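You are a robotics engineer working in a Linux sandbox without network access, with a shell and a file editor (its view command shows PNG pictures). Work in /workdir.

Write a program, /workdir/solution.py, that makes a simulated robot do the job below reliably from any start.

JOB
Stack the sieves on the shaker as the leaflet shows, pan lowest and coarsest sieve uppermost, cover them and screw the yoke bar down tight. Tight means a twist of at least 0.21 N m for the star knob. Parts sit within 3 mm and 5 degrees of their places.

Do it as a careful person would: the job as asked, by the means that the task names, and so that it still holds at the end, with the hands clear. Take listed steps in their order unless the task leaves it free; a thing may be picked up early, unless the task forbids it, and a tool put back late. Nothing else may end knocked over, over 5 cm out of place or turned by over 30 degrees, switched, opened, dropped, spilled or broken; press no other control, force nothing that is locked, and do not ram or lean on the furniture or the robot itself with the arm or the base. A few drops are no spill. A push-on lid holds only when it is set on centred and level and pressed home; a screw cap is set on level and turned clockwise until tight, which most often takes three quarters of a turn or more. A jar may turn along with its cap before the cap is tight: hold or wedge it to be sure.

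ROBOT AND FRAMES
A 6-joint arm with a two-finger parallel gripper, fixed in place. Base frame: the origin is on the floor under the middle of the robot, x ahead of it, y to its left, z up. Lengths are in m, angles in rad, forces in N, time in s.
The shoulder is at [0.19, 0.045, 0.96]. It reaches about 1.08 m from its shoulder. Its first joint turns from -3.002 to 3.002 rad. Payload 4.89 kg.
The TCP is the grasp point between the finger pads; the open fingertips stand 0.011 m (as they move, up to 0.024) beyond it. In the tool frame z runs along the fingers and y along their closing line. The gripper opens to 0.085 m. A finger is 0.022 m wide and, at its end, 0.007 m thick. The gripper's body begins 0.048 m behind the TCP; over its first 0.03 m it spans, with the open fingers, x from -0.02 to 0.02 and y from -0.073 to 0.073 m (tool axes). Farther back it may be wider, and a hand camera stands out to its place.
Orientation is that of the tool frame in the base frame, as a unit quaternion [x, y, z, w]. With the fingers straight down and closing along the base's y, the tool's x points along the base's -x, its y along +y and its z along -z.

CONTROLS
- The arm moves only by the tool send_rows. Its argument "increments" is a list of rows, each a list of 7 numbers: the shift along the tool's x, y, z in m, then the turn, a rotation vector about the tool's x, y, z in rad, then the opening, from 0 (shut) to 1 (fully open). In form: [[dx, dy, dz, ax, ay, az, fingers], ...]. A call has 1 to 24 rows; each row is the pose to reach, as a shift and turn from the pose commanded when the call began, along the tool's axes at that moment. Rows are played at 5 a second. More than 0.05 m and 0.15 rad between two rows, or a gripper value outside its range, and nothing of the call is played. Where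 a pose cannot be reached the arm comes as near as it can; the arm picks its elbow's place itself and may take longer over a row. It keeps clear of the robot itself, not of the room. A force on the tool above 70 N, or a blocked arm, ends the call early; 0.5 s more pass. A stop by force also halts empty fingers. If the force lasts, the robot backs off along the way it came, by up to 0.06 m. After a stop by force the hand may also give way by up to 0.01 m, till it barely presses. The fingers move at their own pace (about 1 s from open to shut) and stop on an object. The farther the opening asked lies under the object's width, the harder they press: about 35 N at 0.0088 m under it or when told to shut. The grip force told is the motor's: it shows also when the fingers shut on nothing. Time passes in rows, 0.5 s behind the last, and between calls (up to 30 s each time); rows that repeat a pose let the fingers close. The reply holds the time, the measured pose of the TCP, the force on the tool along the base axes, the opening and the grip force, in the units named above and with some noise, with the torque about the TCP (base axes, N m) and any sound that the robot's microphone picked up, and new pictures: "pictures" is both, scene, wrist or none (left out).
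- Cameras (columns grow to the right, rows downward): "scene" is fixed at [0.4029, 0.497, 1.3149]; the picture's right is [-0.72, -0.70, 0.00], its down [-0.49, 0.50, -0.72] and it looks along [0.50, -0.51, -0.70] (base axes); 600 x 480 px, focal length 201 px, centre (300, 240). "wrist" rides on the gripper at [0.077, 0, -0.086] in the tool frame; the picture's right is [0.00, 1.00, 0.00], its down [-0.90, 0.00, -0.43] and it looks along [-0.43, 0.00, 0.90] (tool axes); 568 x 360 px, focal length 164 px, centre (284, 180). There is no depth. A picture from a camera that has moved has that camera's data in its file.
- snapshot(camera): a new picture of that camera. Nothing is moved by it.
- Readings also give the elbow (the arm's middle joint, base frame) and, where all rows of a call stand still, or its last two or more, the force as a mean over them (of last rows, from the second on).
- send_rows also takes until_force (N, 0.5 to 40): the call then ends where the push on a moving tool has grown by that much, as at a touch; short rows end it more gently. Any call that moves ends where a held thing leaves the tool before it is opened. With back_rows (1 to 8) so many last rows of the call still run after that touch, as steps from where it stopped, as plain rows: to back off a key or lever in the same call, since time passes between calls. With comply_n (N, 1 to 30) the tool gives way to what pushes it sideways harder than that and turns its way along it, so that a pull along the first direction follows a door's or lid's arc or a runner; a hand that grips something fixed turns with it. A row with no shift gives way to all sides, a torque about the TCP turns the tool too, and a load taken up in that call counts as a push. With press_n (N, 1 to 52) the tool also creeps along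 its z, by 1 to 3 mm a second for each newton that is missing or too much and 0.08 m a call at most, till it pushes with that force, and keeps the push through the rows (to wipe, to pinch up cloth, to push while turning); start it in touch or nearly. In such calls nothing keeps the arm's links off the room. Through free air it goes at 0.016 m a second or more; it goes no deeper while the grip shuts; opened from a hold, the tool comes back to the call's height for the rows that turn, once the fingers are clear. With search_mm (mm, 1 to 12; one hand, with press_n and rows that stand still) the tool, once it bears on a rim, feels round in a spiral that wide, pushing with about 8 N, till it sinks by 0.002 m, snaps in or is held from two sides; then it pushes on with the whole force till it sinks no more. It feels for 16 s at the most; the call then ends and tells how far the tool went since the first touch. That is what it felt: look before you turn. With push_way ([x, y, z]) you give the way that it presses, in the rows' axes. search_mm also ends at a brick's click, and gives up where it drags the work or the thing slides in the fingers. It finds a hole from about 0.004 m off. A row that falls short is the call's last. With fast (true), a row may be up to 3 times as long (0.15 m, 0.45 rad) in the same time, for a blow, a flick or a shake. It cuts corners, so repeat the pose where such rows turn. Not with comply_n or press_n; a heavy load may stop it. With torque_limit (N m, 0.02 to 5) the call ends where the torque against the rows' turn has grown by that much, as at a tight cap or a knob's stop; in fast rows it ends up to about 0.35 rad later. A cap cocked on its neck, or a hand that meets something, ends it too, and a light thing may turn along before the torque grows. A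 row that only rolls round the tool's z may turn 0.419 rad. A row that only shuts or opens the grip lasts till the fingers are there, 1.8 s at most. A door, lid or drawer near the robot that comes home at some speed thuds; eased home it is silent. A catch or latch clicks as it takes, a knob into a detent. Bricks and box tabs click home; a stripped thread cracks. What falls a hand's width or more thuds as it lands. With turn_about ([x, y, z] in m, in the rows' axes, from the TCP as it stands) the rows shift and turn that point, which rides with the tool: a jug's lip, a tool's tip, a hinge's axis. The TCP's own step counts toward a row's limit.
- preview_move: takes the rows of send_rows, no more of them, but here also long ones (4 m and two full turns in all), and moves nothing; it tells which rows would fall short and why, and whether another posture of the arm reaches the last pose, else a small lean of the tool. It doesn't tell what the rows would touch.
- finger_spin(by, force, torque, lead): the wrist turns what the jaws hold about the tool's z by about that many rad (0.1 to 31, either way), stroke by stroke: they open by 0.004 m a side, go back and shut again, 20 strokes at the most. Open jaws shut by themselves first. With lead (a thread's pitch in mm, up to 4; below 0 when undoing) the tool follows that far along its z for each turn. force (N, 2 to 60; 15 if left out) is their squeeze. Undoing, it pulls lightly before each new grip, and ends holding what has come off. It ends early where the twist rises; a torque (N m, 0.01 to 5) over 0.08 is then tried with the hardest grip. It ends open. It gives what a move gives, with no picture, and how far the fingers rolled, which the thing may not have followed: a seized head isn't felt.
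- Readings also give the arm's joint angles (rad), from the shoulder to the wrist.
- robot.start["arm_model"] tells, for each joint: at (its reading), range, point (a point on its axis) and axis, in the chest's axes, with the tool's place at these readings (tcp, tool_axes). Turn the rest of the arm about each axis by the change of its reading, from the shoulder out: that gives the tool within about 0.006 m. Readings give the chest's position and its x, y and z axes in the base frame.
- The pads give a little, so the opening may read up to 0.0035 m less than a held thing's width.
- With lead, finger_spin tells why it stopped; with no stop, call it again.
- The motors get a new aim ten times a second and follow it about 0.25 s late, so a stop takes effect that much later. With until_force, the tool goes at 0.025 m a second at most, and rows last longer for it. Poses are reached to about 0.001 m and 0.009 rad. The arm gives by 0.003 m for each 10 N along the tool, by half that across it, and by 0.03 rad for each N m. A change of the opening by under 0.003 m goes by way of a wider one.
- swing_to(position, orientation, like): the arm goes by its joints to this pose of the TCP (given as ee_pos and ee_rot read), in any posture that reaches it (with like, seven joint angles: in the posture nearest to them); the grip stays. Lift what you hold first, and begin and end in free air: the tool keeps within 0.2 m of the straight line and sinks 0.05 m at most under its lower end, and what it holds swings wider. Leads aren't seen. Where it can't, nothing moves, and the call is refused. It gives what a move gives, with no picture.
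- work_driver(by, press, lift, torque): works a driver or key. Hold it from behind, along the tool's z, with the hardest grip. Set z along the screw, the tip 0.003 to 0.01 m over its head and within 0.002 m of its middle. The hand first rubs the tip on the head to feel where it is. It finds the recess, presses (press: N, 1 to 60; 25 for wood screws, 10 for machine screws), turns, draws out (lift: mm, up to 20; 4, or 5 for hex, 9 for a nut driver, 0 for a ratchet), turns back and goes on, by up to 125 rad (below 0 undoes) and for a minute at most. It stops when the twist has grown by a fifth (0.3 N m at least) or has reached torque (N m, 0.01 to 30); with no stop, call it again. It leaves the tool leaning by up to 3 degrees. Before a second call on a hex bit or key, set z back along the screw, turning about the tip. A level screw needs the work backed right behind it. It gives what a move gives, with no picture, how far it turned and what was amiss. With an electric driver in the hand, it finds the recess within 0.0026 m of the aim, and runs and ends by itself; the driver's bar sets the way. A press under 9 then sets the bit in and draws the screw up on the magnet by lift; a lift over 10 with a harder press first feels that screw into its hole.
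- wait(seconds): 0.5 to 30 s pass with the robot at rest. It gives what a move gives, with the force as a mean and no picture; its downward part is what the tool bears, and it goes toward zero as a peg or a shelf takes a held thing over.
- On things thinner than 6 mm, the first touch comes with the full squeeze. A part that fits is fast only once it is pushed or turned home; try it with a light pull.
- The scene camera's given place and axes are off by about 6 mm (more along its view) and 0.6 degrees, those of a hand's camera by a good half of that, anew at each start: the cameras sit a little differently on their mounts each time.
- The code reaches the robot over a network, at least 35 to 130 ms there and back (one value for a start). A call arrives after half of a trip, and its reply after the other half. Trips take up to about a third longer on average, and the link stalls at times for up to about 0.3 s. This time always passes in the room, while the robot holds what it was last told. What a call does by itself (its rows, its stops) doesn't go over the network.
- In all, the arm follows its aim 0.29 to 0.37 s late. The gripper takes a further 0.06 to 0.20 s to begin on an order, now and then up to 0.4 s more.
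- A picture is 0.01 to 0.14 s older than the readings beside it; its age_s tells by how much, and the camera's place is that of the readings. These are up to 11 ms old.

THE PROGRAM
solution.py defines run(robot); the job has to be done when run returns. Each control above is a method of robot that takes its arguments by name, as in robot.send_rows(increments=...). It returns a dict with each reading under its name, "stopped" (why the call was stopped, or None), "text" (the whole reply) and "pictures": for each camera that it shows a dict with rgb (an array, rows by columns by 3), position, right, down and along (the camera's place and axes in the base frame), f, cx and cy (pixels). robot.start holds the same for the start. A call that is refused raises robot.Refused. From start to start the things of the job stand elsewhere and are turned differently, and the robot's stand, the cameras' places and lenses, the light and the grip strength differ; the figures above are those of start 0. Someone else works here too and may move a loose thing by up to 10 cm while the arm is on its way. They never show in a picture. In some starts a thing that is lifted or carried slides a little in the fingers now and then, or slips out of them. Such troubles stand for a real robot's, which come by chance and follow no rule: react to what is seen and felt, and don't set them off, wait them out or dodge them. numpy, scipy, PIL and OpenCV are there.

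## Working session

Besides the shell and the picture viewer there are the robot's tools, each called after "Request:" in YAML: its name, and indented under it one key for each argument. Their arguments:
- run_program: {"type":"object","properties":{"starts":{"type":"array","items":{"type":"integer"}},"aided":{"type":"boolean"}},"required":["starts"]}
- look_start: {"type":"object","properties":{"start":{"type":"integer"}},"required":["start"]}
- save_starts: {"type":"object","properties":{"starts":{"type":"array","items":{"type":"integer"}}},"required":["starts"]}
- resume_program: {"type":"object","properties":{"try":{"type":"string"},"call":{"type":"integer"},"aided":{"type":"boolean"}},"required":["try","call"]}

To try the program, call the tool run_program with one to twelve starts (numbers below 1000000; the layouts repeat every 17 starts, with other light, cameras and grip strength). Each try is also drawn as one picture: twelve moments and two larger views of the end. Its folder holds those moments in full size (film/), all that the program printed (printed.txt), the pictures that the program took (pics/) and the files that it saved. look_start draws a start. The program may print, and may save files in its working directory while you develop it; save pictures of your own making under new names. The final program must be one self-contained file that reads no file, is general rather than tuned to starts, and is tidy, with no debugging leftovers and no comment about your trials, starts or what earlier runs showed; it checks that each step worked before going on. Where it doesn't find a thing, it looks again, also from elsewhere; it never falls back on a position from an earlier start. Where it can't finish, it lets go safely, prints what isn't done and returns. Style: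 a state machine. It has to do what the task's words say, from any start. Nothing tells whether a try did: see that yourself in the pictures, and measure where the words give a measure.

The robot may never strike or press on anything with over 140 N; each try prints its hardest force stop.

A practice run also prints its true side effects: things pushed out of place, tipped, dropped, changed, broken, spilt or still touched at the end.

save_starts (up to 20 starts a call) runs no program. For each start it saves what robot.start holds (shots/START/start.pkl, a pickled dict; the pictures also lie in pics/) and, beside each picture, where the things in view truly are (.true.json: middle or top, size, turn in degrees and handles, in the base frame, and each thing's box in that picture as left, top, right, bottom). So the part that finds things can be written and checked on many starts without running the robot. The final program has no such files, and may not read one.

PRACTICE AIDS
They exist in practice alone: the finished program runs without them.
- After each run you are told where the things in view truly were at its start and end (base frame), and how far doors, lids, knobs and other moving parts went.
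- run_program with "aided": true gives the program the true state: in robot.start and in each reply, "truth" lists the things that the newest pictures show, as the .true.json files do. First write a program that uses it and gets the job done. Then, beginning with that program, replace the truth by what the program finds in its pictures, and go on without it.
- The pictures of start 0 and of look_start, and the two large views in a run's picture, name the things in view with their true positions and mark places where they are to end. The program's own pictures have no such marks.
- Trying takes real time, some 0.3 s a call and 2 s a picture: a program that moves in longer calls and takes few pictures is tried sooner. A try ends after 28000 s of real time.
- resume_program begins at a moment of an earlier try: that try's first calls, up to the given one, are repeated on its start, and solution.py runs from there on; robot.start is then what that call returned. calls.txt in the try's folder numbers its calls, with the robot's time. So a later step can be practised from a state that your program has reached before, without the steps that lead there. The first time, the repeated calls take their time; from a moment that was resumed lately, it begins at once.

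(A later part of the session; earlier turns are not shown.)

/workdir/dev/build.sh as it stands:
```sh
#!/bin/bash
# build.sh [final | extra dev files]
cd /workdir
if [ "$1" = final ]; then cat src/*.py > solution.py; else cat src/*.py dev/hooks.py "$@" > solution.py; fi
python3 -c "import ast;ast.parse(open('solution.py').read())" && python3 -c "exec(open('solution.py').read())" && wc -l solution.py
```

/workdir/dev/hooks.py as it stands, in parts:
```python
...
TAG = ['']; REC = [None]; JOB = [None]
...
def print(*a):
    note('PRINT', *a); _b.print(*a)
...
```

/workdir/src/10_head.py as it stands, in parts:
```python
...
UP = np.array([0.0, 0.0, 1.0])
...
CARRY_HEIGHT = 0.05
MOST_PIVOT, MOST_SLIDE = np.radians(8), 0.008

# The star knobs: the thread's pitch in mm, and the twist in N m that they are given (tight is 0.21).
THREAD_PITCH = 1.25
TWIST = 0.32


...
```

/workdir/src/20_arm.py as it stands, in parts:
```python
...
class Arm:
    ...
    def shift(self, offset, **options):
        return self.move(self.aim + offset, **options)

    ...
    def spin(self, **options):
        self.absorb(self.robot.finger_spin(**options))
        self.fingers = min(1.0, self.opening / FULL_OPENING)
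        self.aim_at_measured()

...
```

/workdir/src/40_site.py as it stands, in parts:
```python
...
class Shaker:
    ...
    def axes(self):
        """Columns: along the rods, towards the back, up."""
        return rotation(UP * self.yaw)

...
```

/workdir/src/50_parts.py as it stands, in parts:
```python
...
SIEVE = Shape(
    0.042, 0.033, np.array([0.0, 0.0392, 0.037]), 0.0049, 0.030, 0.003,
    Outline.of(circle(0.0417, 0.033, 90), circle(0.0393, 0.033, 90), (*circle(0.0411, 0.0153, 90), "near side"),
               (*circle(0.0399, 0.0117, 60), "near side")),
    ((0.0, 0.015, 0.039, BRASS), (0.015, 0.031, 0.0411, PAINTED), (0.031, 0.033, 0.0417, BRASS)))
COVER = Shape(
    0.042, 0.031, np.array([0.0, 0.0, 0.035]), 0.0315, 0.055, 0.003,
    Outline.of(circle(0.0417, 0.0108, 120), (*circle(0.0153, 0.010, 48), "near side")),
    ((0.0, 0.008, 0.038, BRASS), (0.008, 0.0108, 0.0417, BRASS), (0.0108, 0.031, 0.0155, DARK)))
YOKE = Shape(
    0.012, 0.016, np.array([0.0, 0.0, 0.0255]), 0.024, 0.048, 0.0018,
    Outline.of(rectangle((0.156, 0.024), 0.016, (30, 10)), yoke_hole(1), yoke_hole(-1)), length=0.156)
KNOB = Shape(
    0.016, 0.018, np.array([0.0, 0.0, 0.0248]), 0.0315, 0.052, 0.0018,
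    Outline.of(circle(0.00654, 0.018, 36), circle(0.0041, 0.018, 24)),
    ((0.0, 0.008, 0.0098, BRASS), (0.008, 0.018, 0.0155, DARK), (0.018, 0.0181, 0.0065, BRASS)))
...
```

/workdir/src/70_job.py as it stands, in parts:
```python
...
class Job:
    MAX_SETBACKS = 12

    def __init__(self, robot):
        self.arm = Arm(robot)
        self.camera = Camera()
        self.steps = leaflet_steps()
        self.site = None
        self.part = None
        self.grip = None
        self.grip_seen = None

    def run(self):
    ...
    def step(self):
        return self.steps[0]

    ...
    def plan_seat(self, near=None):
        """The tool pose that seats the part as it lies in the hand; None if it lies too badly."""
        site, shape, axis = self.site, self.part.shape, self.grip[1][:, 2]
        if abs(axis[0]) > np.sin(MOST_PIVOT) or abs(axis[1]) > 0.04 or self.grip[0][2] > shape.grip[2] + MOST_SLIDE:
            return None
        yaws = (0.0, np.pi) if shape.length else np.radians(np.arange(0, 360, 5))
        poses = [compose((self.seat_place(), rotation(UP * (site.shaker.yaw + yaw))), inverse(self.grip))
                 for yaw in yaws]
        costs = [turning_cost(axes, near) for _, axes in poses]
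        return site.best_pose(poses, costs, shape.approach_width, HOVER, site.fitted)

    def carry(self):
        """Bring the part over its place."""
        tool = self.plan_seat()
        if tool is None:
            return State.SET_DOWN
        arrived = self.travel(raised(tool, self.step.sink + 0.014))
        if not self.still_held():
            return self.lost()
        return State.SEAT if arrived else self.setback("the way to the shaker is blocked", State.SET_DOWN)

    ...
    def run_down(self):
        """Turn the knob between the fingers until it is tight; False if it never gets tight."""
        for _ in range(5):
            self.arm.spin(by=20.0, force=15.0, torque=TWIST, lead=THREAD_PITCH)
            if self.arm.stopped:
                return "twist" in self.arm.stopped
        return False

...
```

```bash
cd /workdir && cat src/40_site.py dev/hooks.py dev/lib.py dev/x_base.py dev/x_flip.py; ls runs
```

```text
@dataclass
class Shaker:
    centre: np.ndarray
    yaw: float

    @property
    def axes(self):
        """Columns: along the rods, towards the back, up."""
        return rotation(UP * self.yaw)

    @property
    def front(self):
        return self.yaw - np.pi / 2

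    def point(self, across, back, z):
        return at_height(self.centre + self.axes @ [across, back, 0.0], z)

    def rod(self, side, z=ROD_TOP):
        return self.point(side * ROD_OFFSET, 0.0, z)

    def corners(self):
        return np.array([self.point(a * HOUSING[0] / 2, b * HOUSING[1] / 2, z)
                         for a in (1, -1) for b in (1, -1) for z in (BENCH_Z, HOUSING_Z)])


def spot_shaker(view, base):
    """Match the teal frame that shows round the shaker's plate; None if it is not in view."""
    grid = Grid(base + [0.55, 0.0, 0.0], 0.8, 0.004)
    pixels = view.project(grid.points(HOUSING_Z))
    teal = np.clip(view.sample(tealness(view.rgb), pixels), 0.0, 0.1) * view.sees(pixels)
    best_score, best = 0.04, None
    for yaw in np.radians(np.arange(0, 180, 3)):
        along, across = map(np.abs, grid.kernel_axes(0.15, yaw))

        def inside(size, margin=0.0):
            return (along < size[0] / 2 + margin) & (across < size[1] / 2 + margin)

        frame = inside(HOUSING) & ~inside(PLATE)
        score = mean_under(teal, frame) - mean_under(teal, inside(HOUSING, 0.02) & ~frame)
        index = peak(score)
        if score[index] > best_score:
            centre = grid.point(index, 0.0)
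            facing = unit(yaw + np.pi / 2) @ (centre - base) > 0
            best_score, best = score[index], Shaker(centre, yaw if facing else yaw + np.pi)
    return best


def bench_grey(views, shaker):
    """The colour that the bench has in the pictures."""
    points = np.array([[shaker.point(side * across, back, BENCH_Z) for across in np.linspace(0.14, 0.4, 20)
                        for side in (1, -1)] for back in np.linspace(-0.12, 0.08, 12)])
    return np.median(np.vstack([view.sample(view.raw, view.project(points))[view.sees(view.project(points))]
                                for view in views]), axis=0)


@dataclass
class Matches:
    """Picture features that two views have in common."""
    first: View
    second: View
    first_pixels: np.ndarray
    second_pixels: np.ndarray

    def misfit(self, mount):
        """Distance in pixels from the epipolar constraint."""
        (place_a, axes_a), (place_b, axes_b) = self.first.pose(mount), self.second.pose(mount)
        a, b = self.first.rays(self.first_pixels, mount), self.second.rays(self.second_pixels, mount)
        baseline = place_b - place_a
        slope = np.c_[(np.cross(b, baseline) @ axes_a)[:, :2], (np.cross(baseline, a) @ axes_b)[:, :2]]
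        return self.first.focal * (np.cross(a, b) @ baseline) / np.linalg.norm(slope, axis=1)

    def points(self):
        """The features' places, and the sine of the angle at which their rays cross."""
        a, b = self.first.rays(self.first_pixels), self.second.rays(self.second_pixels)
        normal = np.cross(a, b)
        square = np.sum(normal ** 2, axis=1) + 1e-12
        depth = np.sum(np.cross(self.second.place - self.first.place, b) * normal, axis=1) / square
        sine = np.sqrt(square) / np.linalg.norm(a, axis=1) / np.linalg.norm(b, axis=1)
        return self.first.place + a * depth[:, None], sine


def match_features(views):
    sift = cv2.SIFT_create(contrastThreshold=0.015, enable_precise_upscale=True)
    features = []
    for view in views:
        grey = np.clip(brightness(view.rgb) * 120, 0, 255).astype(np.uint8)
        keys, descriptions = sift.detectAndCompute(grey, cv2.erode(view.free, np.ones((11, 11), np.uint8)))
        small = [i for i, key in enumerate(keys) if key.size < 8]
        if len(small) > 10:
            features.append((view, np.array([keys[i].pt for i in small]), descriptions[small]))
    found = []
    for i, (first, first_pixels, first_descriptions) in enumerate(features):
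        for second, second_pixels, second_descriptions in features[:i]:
            pairs = np.array([(a.queryIdx, a.trainIdx)
                              for a, b in cv2.BFMatcher().knnMatch(first_descriptions, second_descriptions, k=2)
                              if a.distance < 0.72 * b.distance], int).reshape(-1, 2)
            matches = Matches(first, second, first_pixels[pairs[:, 0]], second_pixels[pairs[:, 1]])
            heights = matches.points()[0][:, 2] - BENCH_Z
            good = (np.abs(matches.misfit(first.camera.mount)) < 6) & (heights > -0.05) & (heights < 0.32)
            if good.any():
                found.append(Matches(first, second, matches.first_pixels[good], matches.second_pixels[good]))
    return found


def calibrate(views, matches, shaker):
    """Fit the camera's mounting error and the shaker's pose to all views together.

    Returns the shaker and the share of its contours that the pictures bear out.
    """
    camera = views[0].camera
    contours = [(*rectangle(PLATE, PLATE_Z, (30, 20)), tealness, "rising edge", 0.012),
                (*circle(RING_RADIUS, RING_Z, 60), brightness, "dark line", 0.03)]
    expected_error = np.r_[[0.004] * 3, [0.007] * 3]

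    def feature_misfit(mount):
        return np.concatenate([0.3 * mount / expected_error] + [m.misfit(mount) for m in matches])

    def placed(points, pose):
        return points @ rotation(UP * pose[2]).T + [pose[0], pose[1], 0.0]

    def contour_misfit(state):
        return np.concatenate([np.sum((view.project(placed(points, state[6:]), state[:6]) - pixels) * normals, axis=1)
                               for view, points, pixels, normals in traces])

    def adopt(mount):
        camera.mount = mount
        for view in views:
            view.refresh()

    adopt(least_squares(feature_misfit, camera.mount, loss="soft_l1", f_scale=0.3, x_scale=0.001).x)
    state = np.r_[camera.mount, shaker.centre[:2], shaker.yaw]
    for span in (5.0, 3.0, 1.5):
        traces = []
        for view in views:
            for points, normals, channel, kind, faintest in contours:
                outward = normals @ rotation(UP * state[8]).T
                pixels, across, strength = trace(view, placed(points, state[6:]), np.cross(UP, outward), outward,
                                                 channel(view.rgb), kind, span)
                steep = np.linalg.norm((view.place - shaker.centre)[:2]) < 0.7 * (view.place[2] - PLATE_Z)
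                good = (strength > faintest) & steep
                traces.append((view, points[good], pixels[good], across[good]))
        state = least_squares(lambda s: np.r_[feature_misfit(s[:6]), contour_misfit(s)], state,
                              loss="cauchy", f_scale=0.4, x_scale=0.001).x
        adopt(state[:6])
    misfit = np.abs(contour_misfit(state))
    return Shaker(np.array([state[6], state[7], 0.0]), state[8]), np.sum(misfit < 0.6) / max(len(misfit), 300)




@dataclass
class Leaflet:
    """The leaflet's stand: the middle of its front foot, its yaw and half the width it may have."""
    foot: np.ndarray
    yaw: float
    half_width: float

    def corners(self):
        slope = [0.0, LEAFLET_HEIGHT * np.tan(LEAFLET_LEAN), LEAFLET_HEIGHT]
        section = np.array([[0.0, 0.0, 0.0], slope, [0.0, LEAFLET_DEPTH, 0.0]])
        solid = np.vstack([section + [side * self.half_width, 0.0, 0.0] for side in (1, -1)])
        return self.foot + solid @ rotation(UP * self.yaw).T

    def distance(self, points):
        across, back, up = np.moveaxis((points - self.foot) @ rotation(UP * self.yaw), -1, 0)
        face = up * np.sin(LEAFLET_LEAN) - back * np.cos(LEAFLET_LEAN)
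        section = np.maximum.reduce([face, up - LEAFLET_HEIGHT, back - LEAFLET_DEPTH])
        return beyond(section, np.abs(across) - self.half_width)


def find_leaflet(matches, shaker):
    """Fit the leaning sheet behind the shaker to the matched features; None if too few lie on it."""
    points = []
    for pair in matches:
        places, sines = pair.points()
        points.append(places[(np.abs(pair.misfit(pair.first.camera.mount)) < 0.8) & (sines > 0.15)])
    points = np.vstack(points) - at_height(shaker.centre, BENCH_Z)
    points = points[(points[:, 2] > 0.02) & (np.linalg.norm(points, axis=1) < 0.7)]
    best = (14, None, None, None)
    for yaw in shaker.yaw + np.radians(np.arange(-40, 40.1, 0.5)):
        across, back, up = (points @ rotation(UP * yaw)).T
        back = back - up * np.tan(LEAFLET_LEAN)
        on_sheet = np.abs(back - np.arange(0.05, 0.45, 0.002)[:, None]) < 0.003
        chosen = on_sheet[np.argmax(on_sheet.sum(axis=1))]
        if chosen.sum() > best[0]:
            best = (chosen.sum(), yaw, np.sort(across[chosen]), np.median(back[chosen]))
    _, yaw, across, back = best
    if yaw is None:
        return None
    across = across[np.abs(across - np.median(across)) < 0.9 * LEAFLET_WIDTH]
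    left, right = across[1], across[-2]
    foot = at_height(shaker.centre + rotation(UP * yaw) @ [(left + right) / 2, back, 0.0], BENCH_Z)
    return Leaflet(foot, yaw, max(LEAFLET_WIDTH - (right - left) / 2, (right - left) / 2))


# ---------------- dev only: recording ----------------
import pickle as _pickle, time as _time, traceback as _tb, builtins as _b
TAG = ['']; REC = [None]; JOB = [None]
def _f(x):
    if isinstance(x, np.ndarray): return '[' + ' '.join(f'{v:.4f}' for v in x.ravel()) + ']'
    if isinstance(x, float): return f'{x:.3f}'
    return str(x)
def note(*a):
    r = REC[0]; r.note.write(f"{r.n:4d} t={r.last.get('clock', 0):6.1f} " + ' '.join(map(_f, a)) + '\n'); r.note.flush()
def print(*a):
    note('PRINT', *a); _b.print(*a)
class Recorder:
    def __init__(s, robot):
        s.r = robot; s.start = robot.start; s.Refused = robot.Refused; s.log = []; s.n = 0; REC[0] = s
        s.last = robot.start; s.note = open('dev_log.txt', 'w'); s.now = []
        s.keep('start', {}, robot.start)
    def keep(s, name, kw, r):
        if 'ee_pos' in r: s.last = r
        if r.get('pictures'): s.now = r.get('truth') or []
        j = JOB[0]; state = None
        if j is not None and r.get('pictures'):
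            state = dict(mount=j.camera.mount.copy(), grey=j.camera.grey, grip=j.grip, step=j.steps[0].name if j.steps else '', part=j.part and j.part.pose,
                         shaker=j.site and (j.site.shaker.centre, j.site.shaker.yaw), leaflet=j.site and (j.site.leaflet.foot, j.site.leaflet.yaw, j.site.leaflet.half_width))
        s.log.append(dict(n=s.n, call=name, tag=TAG[0], state=state, kw={k: v for k, v in kw.items() if k != 'increments'}, rows=len(kw.get('increments', [])), reply={k: v for k, v in r.items() if k != 'truth' or r.get('pictures')}, last={k: v for k, v in s.last.items() if k not in ('pictures', 'truth')}))
        if name not in ('start', 'snapshot') and (r.get('stopped') or r.get('sound') or name == 'finger_spin'):
            note('   ', name, {k: v for k, v in kw.items() if k != 'increments'}, 'stopped:', (r.get("stopped") or "").replace('the force on the tool changed by as much as was asked; the commanded pose now lies on the row', 'touch#').split('#')[0][:120], "sound:", r.get('sound'), np.array(r['ee_pos']), r['opening'], r['force'], r['moment'], r['text'].split('chest axes')[-1].split('\n', 1)[-1].replace('\n', ' | ') if name == 'finger_spin' else '')
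    def __getattr__(s, name):
        def f(**kw):
            r = getattr(s.r, name)(**kw); s.n += 1; s.keep(name, kw, r); return r
        return f
    def save(s):
        _pickle.dump(s.log, open('dev_log.pkl', 'wb')); s.note.close()
def _truth(place):
    T = [t for t in REC[0].now if t['name'] != 'leaflet']
    if not T: return ''
    t = min(T, key=lambda t: np.linalg.norm(np.array(t['centre']) - place - [0, 0, t['size'][2] / 2]))
    return f"truth {t['name']} d=" + _f(place - [t['centre'][0], t['centre'][1], t['centre'][2] - t['size'][2] / 2]) + f" tilt {t['tilt']}"
def _wrap_state(name):
    f = getattr(Job, name)
    def g(self):
        TAG[0] = name; t0 = _time.process_time(); note('==', name, self.steps[0].name if self.steps else '')
        r = f(self)
        if _time.process_time() - t0 > 2: note('    cpu', _time.process_time() - t0)
        if name in ('survey', 'search'): note('   ', [(p.name, np.round(p.place[:2], 3).tolist(), round(float(p.score), 2)) for p in self.site.loose], self.site.shaker.centre, self.camera.mount)
        return r
    setattr(Job, name, g)
for _s in State: _wrap_state(_s.name.lower())
_fit_pose = fit_pose
def fit_pose(views, shape, pose, freedoms, pivot=None):
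    p, q = _fit_pose(views, shape, pose, freedoms, pivot); A = views[0].tool_axes
    note('    fit', len(freedoms), 'q', float(q), p[0], 'moved(tool)', (p[0] - pose[0]) @ A, 'rot', np.degrees(rotation_vector(p[1] @ pose[1].T) @ A).round(1).tolist(), _truth(p[0]))
    return p, q
_press = Arm.press
def _press2(self, *a, **k):
    r = _press(self, *a, **k); j = JOB[0]
    if j and j.grip is not None: note('    press sank', round(r * 1e3, 1), 'foot-seat', ((j.held_pose()[0] - j.seat_place()) * 1e3).round(1).tolist(), 'F', self.reading.get('mean force'))
    return r
Arm.press = _press2
_cg = Job.check_grip
def _cg2(self):
    g = self.grip; r = _cg(self)
    note('    grip', 'SLID' if g is not self.grip else 'same', (self.grip[0] * 1e3).round(1).tolist(), np.degrees(self.grip[1][:2, 2]).round(1).tolist(), _truth(self.held_pose()[0])); return r
Job.check_grip = _cg2
_init = Job.__init__
def _init2(self, robot):
    _init(self, robot); JOB[0] = self
Job.__init__ = _init2
_run = run
def run(robot):
    rec = Recorder(robot)
    try: _run(rec)
    except Exception: note(_tb.format_exc()); _b.print(_tb.format_exc()[-600:])
    finally: note('END'); rec.save()
import sys,glob,pickle,os,time
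import numpy as np
np.set_printoptions(precision=4,suppress=True,linewidth=170)
exec(compile(''.join(open(f).read() for f in sorted(glob.glob('/workdir/src/*.py'))),'src','exec'),globals())
def load(run,camera=None):
    L=pickle.load(open(f'/workdir/{run}/dev_log.pkl','rb')); camera=camera or Camera(); V=[]
    for e in L[1:]:
        p=(e['reply'].get('pictures') or {}).get('wrist')
        if p is None: continue
        l=e['last']; v=View(p,camera,np.array(l['ee_pos']),Rotation.from_quat(l['ee_rot']).as_matrix(),l['opening'])
        v.truth=e['reply'].get('truth') or []; v.tag=e['tag']; v.n=e['n']; V.append(v)
    return L,V
def alltruth(V):
    T={}
    for v in V:
        for t in v.truth: T[(t['name'],round(t['centre'][0],2),round(t['centre'][1],2))]=t
    return list(T.values())
def tile(ims,cols,path='/workdir/viz/a.png'):
    H=max(i.shape[0] for i in ims);W=max(i.shape[1] for i in ims)
    ims=[cv2.copyMakeBorder(np.ascontiguousarray(i),0,H-i.shape[0],0,W-i.shape[1],0) for i in ims]
    while len(ims)%cols: ims.append(ims[0]*0)
    cv2.imwrite(path,np.vstack([np.hstack(ims[i:i+cols]) for i in range(0,len(ims),cols)])[...,::-1])
SURVEYS=['runs/010_start16']+sorted(r[9:] for r in glob.glob('/workdir/runs/011_*'))
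def loadcal(run):
    c=pickle.load(open('/workdir/dev/cal.pkl','rb'))[run]
    cam=Camera(); cam.mount=c[0]; L,V=load(run,cam)
    cam.grey=bench_grey(V,Shaker(*c[1:3])); [v.refresh() for v in V]
    return L,V,Shaker(*c[1:3]),Leaflet(*c[3:6])
def u8(x,s=130): return np.clip(x*s,0,255).astype(np.uint8)
import json
def oldview(f,opening,cam=None):
    p=json.load(open(f'/workdir/runs/{f[:3]}_start1/pics/{f[4:]}_wrist.json')); p['rgb']=cv2.imread(f'/workdir/runs/{f[:3]}_start1/pics/{f[4:]}_wrist.png')[:,:,::-1].copy()
    cam=Camera(); cam.mount=np.array([0.0008,0.0006,-0.0015,0.0059,0.005,0.0017]); cam.grey=np.array([140.,140,142])
    C=np.stack([p['right'],p['down'],p['along']],1); Ct=np.array([[0,1,0],[-.903,0,-.43],[-.43,0,.903]]).T
    A=Rotation.from_matrix(C@Ct.T).as_matrix()
    return View(p,cam,np.array(p["position"])-A@np.array([.077,0,-.086]),A,opening)
def kind(n): return {'sieve cover':COVER,'yoke bar':YOKE,'star knob':KNOB,'leaflet':None}.get(n,SIEVE)
def loadrun(run):
    L=pickle.load(open(f'/workdir/{run}/dev_log.pkl','rb')); cam=Camera(); V=[]
    last=[e for e in L if e.get('state')][-1]['state']; cam.mount=last['mount']; cam.grey=last['grey']
    for e in L[1:]:
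        p=(e['reply'].get('pictures') or {}).get('wrist')
        if p is None: continue
        l=e['last']; v=View(p,cam,np.array(l['ee_pos']),Rotation.from_quat(l['ee_rot']).as_matrix(),l['opening'])
        v.truth=e['reply'].get('truth') or []; v.tag=e['tag']; v.n=e['n']; v.state=e['state']; V.append(v)
    return L,V,last['shaker'] and Shaker(*last['shaker']),last['leaflet'] and Leaflet(*last['leaflet'])
def target(v):
    T=[t for t in v.truth if kind(t['name'])]
    if not T: return None
    t=min(T,key=lambda t:np.linalg.norm(v.tool_place+v.tool_axes[:,2]*.025-t['centre'])+(0 if t['name'].split()[-1][-3:] in v.state['step'] and (kind(t['name']) is not SIEVE or t['name'].split()[0] in v.state['step'] or 'pan' in t['name']) else 1))
    foot=np.array([*t['centre'][:2],0.]); h=kind(t['name']).height
    foot[2]=(t['centre'][2]-h/2+sum(t['foot_top_z'])-h)/3
    if abs(foot[2]-.74)<.001: foot[2]=.74
    return t,foot
def overlay(v,shape,pose,s=5,half=70,col=(255,0,255)):
    c=v.project(pose[0]+pose[1][:,2]*shape.height/2).round().astype(int); x0,y0=np.clip(c-half,0,[568-2*half,360-2*half])
    a=cv2.resize(v.raw[y0:y0+2*half,x0:x0+2*half],None,fx=s,fy=s,interpolation=cv2.INTER_CUBIC)
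    for q in v.project(pose[0]+shape.outline.seen_from(v,pose).points@pose[1].T): cv2.circle(a,tuple(((q-[x0,y0]+.5)*s).astype(int)),1,col,-1)
    cv2.putText(a,f'{v.n} {v.tag}',(4,14),0,.5,(255,0,0),1); return a
def run(robot):
    rec = Recorder(robot)
    try:
        if 'arm_model' not in rec.start:
            rec.start = dict(_pickle.load(open('/workdir/shots/1/start.pkl', 'rb')), **rec.start)
        _x(rec)
    except Exception: note(_tb.format_exc()); _b.print(_tb.format_exc()[-600:])
    finally: rec.save()
def _tr(name):
    return [(t['centre'], t['tilt']) for t in REC[0].now if t['name'] == name]
def still(arm, n, **o):
    return arm.follow(np.tile(arm.aim, (n, 1)), np.tile(arm.aim_axes, (n, 1, 1)), **o)
def _k():
    return min([t for t in REC[0].now if t['name'] == 'star knob'], key=lambda t: np.linalg.norm(np.array(t['centre'][:2]) - [0.421, 0.171]))
def _x(robot):
    arm = Arm(robot); K = arm.kinematics
    site = Site(K, Shaker(np.array([0.6701, 0.0337, 0.0]), -np.pi / 4), Leaflet(np.array([0.85, 0.22, 0.74]), -np.pi / 4, 0.25))
    def tool(yaw, pitch): return hand_down(yaw) @ rotation([0, np.radians(pitch), 0])
    G = np.array([0.421, 0.171, 0.745]); tip = fingertip_depth(0.032)
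    for yaw in np.radians(np.arange(0, 360, 30)):
        out = []
        for pitch in (-60, -30, 30, 60):
            A = tool(yaw, pitch); P = G + UP * 0.012 - A[:, 2] * tip
            out.append(round(float(site.clearance(P[None], A[None], hand_spheres(0.05))[0]), 3))
        note('yaw', round(np.degrees(yaw)), out, 'cam z', tool(yaw, 30)[2, 0])
    yaw = np.radians(120)
    # camera side down first
    sgn = 1 if tool(yaw, 30)[2, 0] < 0 else -1
    def quarter(G, yaw, first):
        A1, A2 = tool(yaw, 30 * sgn), tool(yaw, -60 * sgn)
        local = np.array([0.0065, 0, tip - 0.002]) if first else np.array([0.0, 0, tip - 0.004])
        P1 = G - A1 @ local
        arm.fingers = 0.05 / FULL_OPENING
        arm.move(P1 + UP * 0.06, A1); arm.picture(); note('hover', _k(), arm.reading['joint angles'])
        arm.feel(P1 - arm.aim, 6.0, 0.003); arm.set_opening(0.0); arm.picture(); note('held', arm.opening, _k())
        arm.shift(UP * 0.03)
        G2 = at_height(G, BENCH_Z + (0.016 if first else 0.013)); P2 = G2 - A2 @ local
        arm.move(P2 + UP * 0.02, A2); arm.picture(); note('turned', arm.opening, _k(), arm.reading['joint angles'])
        arm.feel(-UP * 0.025, 3.0, 0.002); note('touch', arm.place - P2)
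        arm.set_opening(0.036); arm.picture(); note('eased', _k())
        arm.set_opening(0.05); arm.shift(UP * 0.06); arm.rest(2); arm.picture(); note('left', _k())
    quarter(G, yaw, True)
    for y in (0, 60, -60):
        c = np.array(_k()['centre']); A = tool(yaw + np.radians(y), 0); arm.move(c + UP * 0.085, A); arm.picture()
    c = np.array(_k()['centre'])
    quarter(at_height(c, 0.756), yaw, False)
002_start1
003_start1
004_start1
005_start1
006_start1
007_start1
008_start1
009_start0
009_start10
009_start11
009_start12
009_start2
009_start3
009_start4
009_start5
009_start6
009_start7
009_start8
009_start9
010_start16
011_start0
011_start10
011_start11
011_start13
011_start14
011_start15
011_start18
011_start2
011_start4
011_start5
011_start7
011_start9
012_start1
013_start1
014_start1
015_start1
016_start1
017_start1
018_start0
018_start2
018_start3
018_start4
019_start0
```

```bash
cd /workdir && python3 - <<'E'
import re
def sub(f,a,b,n=1):
    s=open(f).read(); assert a in s,(f,a); open(f,'w').write(s.replace(a,b) if n==0 else s.replace(a,b,n))
sub('src/10_head.py',"MOST_PIVOT, MOST_SLIDE = np.radians(8), 0.008\n","MOST_PIVOT = np.radians(8)\n")
sub('src/10_head.py',"""# The star knobs: the thread's pitch in mm, and the twist in N m that they are given (tight is 0.21).
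THREAD_PITCH = 1.25
TWIST = 0.32
""","""# The star knobs: the thread's pitch in mm, the twist in N m that they are given (tight is 0.21), and the height
# of the TCP over their foot while they are turned.
THREAD_PITCH = 1.25
TWIST = 0.32
SPIN_HEIGHT = 0.0285
""")
sub('src/40_site.py',"300)\n\n\n\n\n@dataclass","300)\n\n\n@dataclass")
J='src/70_job.py'
sub(J," or abs(axis[1]) > 0.04 or self.grip[0][2] > shape.grip[2] + MOST_SLIDE:"," or abs(axis[1]) > 0.04:")
sub(J,"self.step.sink + 0.014))","self.step.sink + 0.02))")
sub(J,"""        self.grip = None
        tight = self.run_down()
""","""        arm, depth = self.arm, self.grip[0][2]
        self.grip = None
        arm.spin(by=5.0, force=15.0, lead=THREAD_PITCH)
        arm.shift(UP * (SPIN_HEIGHT - depth))
        tight = self.run_down()
""")
sub(J,"    MAX_SETBACKS = 12\n","    MAX_SETBACKS = 6\n")
# snapshots for resuming
H='dev/hooks.py'
sub(H,"def _wrap_state(name):","""SNAP = []
_SH = dict(SIEVE=SIEVE, COVER=COVER, YOKE=YOKE, KNOB=KNOB)
def _snap(j, name):
    if j.site is None: return
    P = lambda p: ([k for k, v in _SH.items() if v is p.shape][0], p.place.copy(), p.axes.copy(), p.score, p.name)
    s = j.site; allp = s.loose + s.fitted
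    SNAP.append(dict(n=REC[0].n, state=name, steps=len(j.steps), loose=[P(p) for p in s.loose], fitted=[P(p) for p in s.fitted], part=allp.index(j.part) if j.part in allp else None,
        grip=j.grip, grip_seen=j.grip_seen, mount=j.camera.mount.copy(), grey=j.camera.grey, shaker=(s.shaker.centre, s.shaker.yaw), leaflet=(s.leaflet.foot, s.leaflet.yaw, s.leaflet.half_width),
        aim=j.arm.pose, fingers=j.arm.fingers, start={k: REC[0].start[k] for k in ('arm_model', 'chest axes', 'chest position')}))
def _wrap_state(name):""")
sub(H,"        TAG[0] = name; t0","        _snap(self, name); TAG[0] = name; t0")
sub(H,"_pickle.dump(s.log, open('dev_log.pkl', 'wb'));","_pickle.dump(s.log, open('dev_log.pkl', 'wb')); _pickle.dump(SNAP, open('dev_snap.pkl', 'wb'));")
sub(H,"_b.print(_tb.format_exc()[-600:])","_b.print(_tb.format_exc()[-150:])")
E
dev/build.sh
```

```text
1717 solution.py
```

Request:
run_program:
  starts: [5,6,7,8,9,10,11,12,13,14,15,16]
  aided: true

```text
start 5: the program ran to its end; ended at 592 s after 233 calls; force stops 0; side effects: none; picture: runs/020_start5/film.png
truly, at the start (base frame, m): catch pan middle [0.566, -0.085, 0.757], turned 139.0 degrees; dust sieve middle [0.219, 0.315, 0.757], turned -146.0 degrees; sand sieve middle [0.718, 0.103, 0.757], turned 54.0 degrees; grit sieve middle [0.353, 0.114, 0.757], turned 5.0 degrees; gravel sieve middle [0.456, -0.003, 0.757], turned 52.0 degrees; sieve cover middle [0.338, 0.442, 0.755], turned -32.0 degrees; yoke bar middle [0.796, -0.093, 0.748], turned -72.0 degrees; star knob middle [0.526, 0.346, 0.749], turned 76.0 degrees; star knob middle [0.472, 0.457, 0.749], turned -124.0 degrees
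truly, at the end (base frame, m): catch pan middle [0.529, 0.176, 0.81], turned 106.0 degrees; dust sieve middle [0.219, 0.315, 0.757], turned -146.0 degrees; sand sieve middle [0.718, 0.103, 0.757], turned 54.0 degrees; grit sieve middle [0.353, 0.114, 0.757], turned 5.0 degrees; gravel sieve middle [0.456, -0.003, 0.757], turned 52.0 degrees; sieve cover middle [0.338, 0.442, 0.755], turned -32.0 degrees; yoke bar middle [0.796, -0.093, 0.748], turned -72.0 degrees; star knob middle [0.526, 0.346, 0.749], turned 76.0 degrees; star knob middle [0.472, 0.457, 0.749], turned -124.0 degrees
pan: it does not go into its place
dust sieve: the way to it is blocked
dust sieve: the way to it is blocked
dust sieve: the way to it is blocked
dust sieve: the way to it is blocked
dust sieve: the way to it is blocked
dust sieve: the way to it is blocked
dust sieve: the way to it is blocked
^^^^^^^^^^^^^^^^^^^^^^^^^^^^^^^^^^^^^
  File "solution.py", line 1301, in setback
    raise Stuck(trouble)
<run_path>.Stuck: the way to it is blocked

start 6: the program ran to its end; ended at 892 s after 219 calls; force stops 0; side effects: none; picture: runs/020_start6/film.png
truly, at the start (base frame, m): catch pan middle [0.802, -0.16, 0.757], turned 93.0 degrees; dust sieve middle [0.381, 0.296, 0.757], turned -27.0 degrees; sand sieve middle [0.738, -0.027, 0.757], turned 59.0 degrees; grit sieve middle [0.219, 0.341, 0.757], turned -24.0 degrees; gravel sieve middle [0.509, -0.04, 0.757], turned 75.0 degrees; sieve cover middle [0.321, 0.519, 0.755], turned -47.0 degrees; yoke bar middle [0.866, 0.032, 0.748], turned -37.0 degrees; star knob middle [0.266, 0.186, 0.749], turned 10.0 degrees; star knob middle [0.358, 0.085, 0.749], turned -69.0 degrees
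truly, at the end (base frame, m): catch pan middle [0.565, 0.14, 0.81], turned 62.0 degrees; dust sieve middle [0.564, 0.139, 0.835], turned -114.0 degrees; sand sieve middle [0.565, 0.139, 0.86], turned 19.0 degrees; grit sieve middle [0.565, 0.139, 0.885], turned -135.0 degrees; gravel sieve middle [0.565, 0.14, 0.91], turned 25.0 degrees; sieve cover middle [0.566, 0.14, 0.934], turned -117.0 degrees; yoke bar middle [0.565, 0.139, 0.958], turned -46.0 degrees; star knob middle [0.52, 0.184, 0.975], turned -19.0 degrees; star knob middle [0.608, 0.096, 0.975], turned -86.0 degrees; leaflet middle [0.82, 0.363, 0.873], turned -53.0 degrees

start 7: the program ran to its end; ended at 861 s after 229 calls; force stops 0; side effects: none; picture: runs/020_start7/film.png
truly, at the start (base frame, m): catch pan middle [0.848, -0.201, 0.757], turned 41.0 degrees; dust sieve middle [0.507, 0.343, 0.757], turned -42.0 degrees; sand sieve middle [0.863, -0.018, 0.757], turned 47.0 degrees; grit sieve middle [0.33, 0.271, 0.757], turned -53.0 degrees; gravel sieve middle [0.744, -0.095, 0.757], turned 100.0 degrees; sieve cover middle [0.47, 0.212, 0.755], turned -54.0 degrees; yoke bar middle [1.0, -0.094, 0.748], turned -142.0 degrees; star knob middle [0.562, 0.148, 0.749], turned 29.0 degrees; star knob middle [0.411, 0.424, 0.749], turned -90.0 degrees
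truly, at the end (base frame, m): catch pan middle [0.706, 0.139, 0.81], turned 8.0 degrees; dust sieve middle [0.705, 0.139, 0.835], turned -133.0 degrees; sand sieve middle [0.706, 0.139, 0.86], turned 38.0 degrees; grit sieve middle [0.706, 0.139, 0.885], turned -146.0 degrees; gravel sieve middle [0.705, 0.14, 0.91], turned 112.0 degrees; sieve cover middle [0.705, 0.139, 0.934], turned -84.0 degrees; yoke bar middle [0.706, 0.141, 0.958], turned 135.0 degrees; star knob middle [0.75, 0.096, 0.975], turned -37.0 degrees; star knob middle [0.662, 0.184, 0.975], turned -145.0 degrees; leaflet middle [0.834, 0.445, 0.873], turned -45.0 degrees

start 8: the program ran to its end; ended at 817 s after 220 calls; force stops 0; side effects: none; picture: runs/020_start8/film.png
truly, at the start (base frame, m): catch pan middle [0.601, -0.056, 0.757], turned 32.0 degrees; dust sieve middle [0.509, 0.36, 0.757], turned 8.0 degrees; sand sieve middle [0.802, 0.047, 0.757], turned 95.0 degrees; grit sieve middle [0.209, 0.335, 0.757], turned -42.0 degrees; gravel sieve middle [0.951, -0.027, 0.757], turned 22.0 degrees; sieve cover middle [0.334, 0.269, 0.755], turned 116.0 degrees; yoke bar middle [0.805, -0.17, 0.748], turned -61.0 degrees; star knob middle [0.518, 0.026, 0.749], turned -57.0 degrees; star knob middle [0.396, 0.453, 0.749], turned -5.0 degrees
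truly, at the end (base frame, m): catch pan middle [0.565, 0.14, 0.81], turned 21.0 degrees; dust sieve middle [0.564, 0.14, 0.835], turned -109.0 degrees; sand sieve middle [0.564, 0.139, 0.86], turned 39.0 degrees; grit sieve middle [0.564, 0.14, 0.885], turned -152.0 degrees; gravel sieve middle [0.564, 0.14, 0.91], turned -36.0 degrees; sieve cover middle [0.564, 0.139, 0.934], turned 76.0 degrees; yoke bar middle [0.565, 0.14, 0.958], turned -45.0 degrees; star knob middle [0.608, 0.096, 0.975], turned -125.0 degrees; star knob middle [0.52, 0.184, 0.975], turned -61.0 degrees; leaflet middle [0.83, 0.355, 0.873], turned -39.0 degrees

start 9: the program ran to its end; ended at 927 s after 245 calls; force stops 0; side effects: none; picture: runs/020_start9/film.png
truly, at the start (base frame, m): catch pan middle [0.574, 0.06, 0.757], turned 34.0 degrees; dust sieve middle [0.481, 0.43, 0.757], turned 60.0 degrees; sand sieve middle [0.764, 0.009, 0.757], turned 96.0 degrees; grit sieve middle [0.369, 0.558, 0.757], turned -111.0 degrees; gravel sieve middle [0.858, -0.117, 0.757], turned -68.0 degrees; sieve cover middle [0.387, 0.284, 0.755], turned -162.0 degrees; yoke bar middle [1.001, 0.045, 0.748], turned -93.0 degrees; star knob middle [0.589, 0.406, 0.749], turned 42.0 degrees; star knob middle [0.281, 0.326, 0.749], turned -152.0 degrees
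truly, at the end (base frame, m): catch pan middle [0.6, 0.247, 0.81], turned -47.0 degrees; dust sieve middle [0.6, 0.247, 0.835], turned -35.0 degrees; sand sieve middle [0.6, 0.247, 0.86], turned 49.0 degrees; grit sieve middle [0.6, 0.247, 0.885], turned 143.0 degrees; gravel sieve middle [0.6, 0.247, 0.91], turned -97.0 degrees; sieve cover middle [0.6, 0.247, 0.934], turned 158.0 degrees; yoke bar middle [0.601, 0.246, 0.958], turned -45.0 degrees; star knob middle [0.643, 0.202, 0.975], turned -7.0 degrees; star knob middle [0.556, 0.29, 0.975], turned 140.0 degrees; leaflet middle [0.844, 0.356, 0.873], turned -49.0 degrees

start 10: the program ran to its end; ended at 907 s after 263 calls; force stops 0; side effects: none; picture: runs/020_start10/film.png
truly, at the start (base frame, m): catch pan middle [1.045, -0.116, 0.757], turned -109.0 degrees; dust sieve middle [0.675, 0.534, 0.757], turned -56.0 degrees; sand sieve middle [0.585, 0.064, 0.757], turned 9.0 degrees; grit sieve middle [0.457, 0.409, 0.757], turned -139.0 degrees; gravel sieve middle [0.768, -0.031, 0.757], turned 70.0 degrees; sieve cover middle [0.503, 0.259, 0.755], turned 91.0 degrees; yoke bar middle [0.943, 0.062, 0.748], turned 147.0 degrees; star knob middle [0.712, 0.368, 0.749], turned -21.0 degrees; star knob middle [0.537, 0.492, 0.749], turned 18.0 degrees
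truly, at the end (base frame, m): catch pan middle [0.741, 0.175, 0.81], turned -127.0 degrees; dust sieve middle [0.742, 0.175, 0.835], turned -138.0 degrees; sand sieve middle [0.741, 0.175, 0.86], turned -51.0 degrees; grit sieve middle [0.741, 0.175, 0.885], turned 121.0 degrees; gravel sieve middle [0.741, 0.175, 0.91], turned 76.0 degrees; sieve cover middle [0.742, 0.175, 0.934], turned 61.0 degrees; yoke bar middle [0.743, 0.176, 0.958], turned 135.0 degrees; star knob middle [0.785, 0.132, 0.975], turned -64.0 degrees; star knob middle [0.697, 0.219, 0.975], turned -29.0 degrees; leaflet middle [0.939, 0.371, 0.873], turned -53.0 degrees
pan: the fingers did not get hold of it

start 11: the program ran to its end; ended at 972 s after 283 calls; force stops 0; side effects: none; picture: runs/020_start11/film.png
truly, at the start (base frame, m): catch pan middle [0.896, -0.215, 0.757], turned 89.0 degrees; dust sieve middle [0.586, 0.403, 0.757], turned 17.0 degrees; sand sieve middle [0.891, 0.147, 0.757], turned 24.0 degrees; grit sieve middle [0.371, 0.403, 0.757], turned -130.0 degrees; gravel sieve middle [0.59, 0.015, 0.757], turned -147.0 degrees; sieve cover middle [0.478, 0.297, 0.755], turned -120.0 degrees; yoke bar middle [0.866, -0.071, 0.748], turned -155.0 degrees; star knob middle [0.79, 0.291, 0.749], turned -160.0 degrees; star knob middle [0.487, 0.533, 0.749], turned -166.0 degrees
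truly, at the end (base frame, m): catch pan middle [0.67, 0.175, 0.81], turned 58.0 degrees; dust sieve middle [0.67, 0.174, 0.835], turned -135.0 degrees; sand sieve middle [0.671, 0.175, 0.86], turned -37.0 degrees; grit sieve middle [0.671, 0.175, 0.885], turned 131.0 degrees; gravel sieve middle [0.671, 0.175, 0.91], turned 162.0 degrees; sieve cover middle [0.672, 0.176, 0.934], turned -160.0 degrees; yoke bar middle [0.669, 0.175, 0.958], turned 135.0 degrees; star knob middle [0.714, 0.132, 0.975], turned 143.0 degrees; star knob middle [0.626, 0.219, 0.975], turned 149.0 degrees; leaflet middle [0.963, 0.341, 0.873], turned -43.0 degrees
dust sieve: it slipped out of the fingers
sand sieve: it slipped out of the fingers
yoke bar: it slipped out of the fingers
star knob: the fingers did not get hold of it

start 12: the program ran to its end; ended at 1067 s after 330 calls; force stops 0; side effects: none; picture: runs/020_start12/film.png
truly, at the start (base frame, m): catch pan middle [0.849, -0.281, 0.757], turned -156.0 degrees; dust sieve middle [0.572, -0.018, 0.757], turned -74.0 degrees; sand sieve middle [0.872, -0.046, 0.757], turned -75.0 degrees; grit sieve middle [0.434, 0.403, 0.757], turned -30.0 degrees; gravel sieve middle [0.741, -0.154, 0.757], turned 133.0 degrees; sieve cover middle [0.413, 0.2, 0.755], turned 145.0 degrees; yoke bar middle [0.944, -0.176, 0.748], turned 174.0 degrees; star knob middle [0.499, 0.325, 0.749], turned 10.0 degrees; star knob middle [0.642, 0.303, 0.749], turned -175.0 degrees
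truly, at the end (base frame, m): catch pan middle [0.67, 0.105, 0.81], turned -176.0 degrees; dust sieve middle [0.67, 0.105, 0.835], turned -148.0 degrees; sand sieve middle [0.67, 0.105, 0.86], turned -121.0 degrees; grit sieve middle [0.671, 0.104, 0.885], turned -129.0 degrees; gravel sieve middle [0.671, 0.105, 0.91], turned 118.0 degrees; sieve cover middle [0.671, 0.105, 0.934], turned 121.0 degrees; yoke bar middle [0.671, 0.104, 0.958], turned 134.0 degrees; star knob middle [0.626, 0.149, 0.975], turned -29.0 degrees; star knob middle [0.714, 0.061, 0.975], turned 172.0 degrees; leaflet middle [0.965, 0.264, 0.873], turned -40.0 degrees
yoke bar: it slipped out of the fingers
yoke bar: it is not where it was
star knob: it does not go into its place

start 13: the program ran to its end; ended at 911 s after 247 calls; force stops 0; side effects: none; picture: runs/020_start13/film.png
truly, at the start (base frame, m): catch pan middle [0.76, -0.105, 0.757], turned 115.0 degrees; dust sieve middle [0.399, 0.374, 0.757], turned -161.0 degrees; sand sieve middle [0.624, -0.038, 0.757], turned 98.0 degrees; grit sieve middle [0.472, 0.535, 0.757], turned -35.0 degrees; gravel sieve middle [0.484, 0.007, 0.757], turned 165.0 degrees; sieve cover middle [0.266, 0.315, 0.755], turned 112.0 degrees; yoke bar middle [0.824, 0.043, 0.748], turned -32.0 degrees; star knob middle [0.27, 0.519, 0.749], turned 141.0 degrees; star knob middle [0.311, 0.468, 0.749], turned 125.0 degrees
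truly, at the end (base frame, m): catch pan middle [0.529, 0.176, 0.81], turned 85.0 degrees; dust sieve middle [0.529, 0.177, 0.835], turned 105.0 degrees; sand sieve middle [0.529, 0.176, 0.86], turned 49.0 degrees; grit sieve middle [0.529, 0.176, 0.885], turned -134.0 degrees; gravel sieve middle [0.529, 0.176, 0.91], turned 100.0 degrees; sieve cover middle [0.529, 0.175, 0.934], turned 55.0 degrees; yoke bar middle [0.529, 0.176, 0.958], turned -45.0 degrees; star knob middle [0.485, 0.219, 0.975], turned 76.0 degrees; star knob middle [0.573, 0.132, 0.975], turned 58.0 degrees; leaflet middle [0.779, 0.408, 0.873], turned -54.0 degrees
star knob: it has slid too far in the fingers

start 14: the program ran to its end; ended at 892 s after 244 calls; force stops 0; side effects: none; picture: runs/020_start14/film.png
truly, at the start (base frame, m): catch pan middle [0.773, -0.239, 0.757], turned -147.0 degrees; dust sieve middle [0.29, 0.252, 0.757], turned 3.0 degrees; sand sieve middle [0.821, 0.024, 0.757], turned 140.0 degrees; grit sieve middle [0.492, -0.006, 0.757], turned -149.0 degrees; gravel sieve middle [0.976, -0.24, 0.757], turned -99.0 degrees; sieve cover middle [0.618, -0.128, 0.755], turned 17.0 degrees; yoke bar middle [0.893, -0.112, 0.748], turned -144.0 degrees; star knob middle [0.534, 0.213, 0.749], turned 96.0 degrees; star knob middle [0.401, 0.297, 0.749], turned 123.0 degrees
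truly, at the end (base frame, m): catch pan middle [0.636, 0.069, 0.81], turned -166.0 degrees; dust sieve middle [0.636, 0.069, 0.835], turned -87.0 degrees; sand sieve middle [0.635, 0.068, 0.86], turned 152.0 degrees; grit sieve middle [0.635, 0.068, 0.885], turned 131.0 degrees; gravel sieve middle [0.635, 0.068, 0.91], turned 151.0 degrees; sieve cover middle [0.636, 0.069, 0.934], turned 57.0 degrees; yoke bar middle [0.634, 0.069, 0.958], turned 135.0 degrees; star knob middle [0.679, 0.025, 0.975], turned 58.0 degrees; star knob middle [0.591, 0.113, 0.975], turned 82.0 degrees; leaflet middle [0.824, 0.329, 0.873], turned -50.0 degrees
gravel sieve: it is not where it was

start 15: the program ran to its end; ended at 438 s after 215 calls; force stops 0; side effects: none; picture: runs/020_start15/film.png
truly, at the start (base frame, m): catch pan middle [0.808, 0.075, 0.757], turned 65.0 degrees; dust sieve middle [0.412, 0.308, 0.757], turned -147.0 degrees; sand sieve middle [0.493, 0.042, 0.757], turned 82.0 degrees; grit sieve middle [0.486, 0.544, 0.757], turned -173.0 degrees; gravel sieve middle [0.665, -0.078, 0.757], turned -138.0 degrees; sieve cover middle [0.346, 0.143, 0.755], turned -12.0 degrees; yoke bar middle [0.864, -0.032, 0.748], turned -117.0 degrees; star knob middle [0.4, 0.425, 0.749], turned 174.0 degrees; star knob middle [0.652, 0.333, 0.749], turned -77.0 degrees
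truly, at the end (base frame, m): catch pan middle [0.6, 0.175, 0.81], turned 36.0 degrees; dust sieve middle [0.6, 0.174, 0.835], turned 126.0 degrees; star knob middle [0.4, 0.425, 0.749], turned 174.0 degrees; star knob middle [0.529, 0.388, 0.749], turned -76.0 degrees; leaflet middle [0.863, 0.368, 0.873], turned -36.0 degrees
star knob: the fingers met something
star knob: the fingers met something
star knob: the fingers met something
star knob: the fingers met something
star knob: the fingers met something
star knob: the fingers met something
star knob: the fingers met something
^^^^^^^^^^^^^^^^^^^^^^^^^^^^^^^^^^^^
  File "solution.py", line 1301, in setback
    raise Stuck(trouble)
<run_path>.Stuck: the fingers met something

start 16: the program ran to its end; ended at 844 s after 232 calls; force stops 0; side effects: none; picture: runs/020_start16/film.png
truly, at the start (base frame, m): catch pan middle [0.393, -0.583, 0.757], turned 178.0 degrees; dust sieve middle [0.535, -0.072, 0.757], turned -90.0 degrees; sand sieve middle [0.661, -0.492, 0.757], turned 29.0 degrees; grit sieve middle [0.425, 0.121, 0.757], turned -114.0 degrees; gravel sieve middle [0.368, -0.417, 0.757], turned -21.0 degrees; sieve cover middle [0.389, -0.234, 0.755], turned 131.0 degrees; yoke bar middle [0.506, -0.595, 0.748], turned -70.0 degrees; star knob middle [0.686, 0.014, 0.749], turned -122.0 degrees; star knob middle [0.692, -0.274, 0.749], turned 81.0 degrees
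truly, at the end (base frame, m): catch pan middle [0.548, -0.3, 0.81], turned 121.0 degrees; dust sieve middle [0.549, -0.3, 0.835], turned -175.0 degrees; sand sieve middle [0.549, -0.3, 0.86], turned -26.0 degrees; grit sieve middle [0.549, -0.3, 0.885], turned 140.0 degrees; gravel sieve middle [0.548, -0.299, 0.91], turned -50.0 degrees; sieve cover middle [0.548, -0.299, 0.934], turned 115.0 degrees; yoke bar middle [0.548, -0.301, 0.958], turned -91.0 degrees; star knob middle [0.548, -0.238, 0.975], turned -171.0 degrees; star knob middle [0.548, -0.362, 0.975], turned 35.0 degrees; leaflet middle [0.867, -0.399, 0.873], turned -89.0 degrees
```

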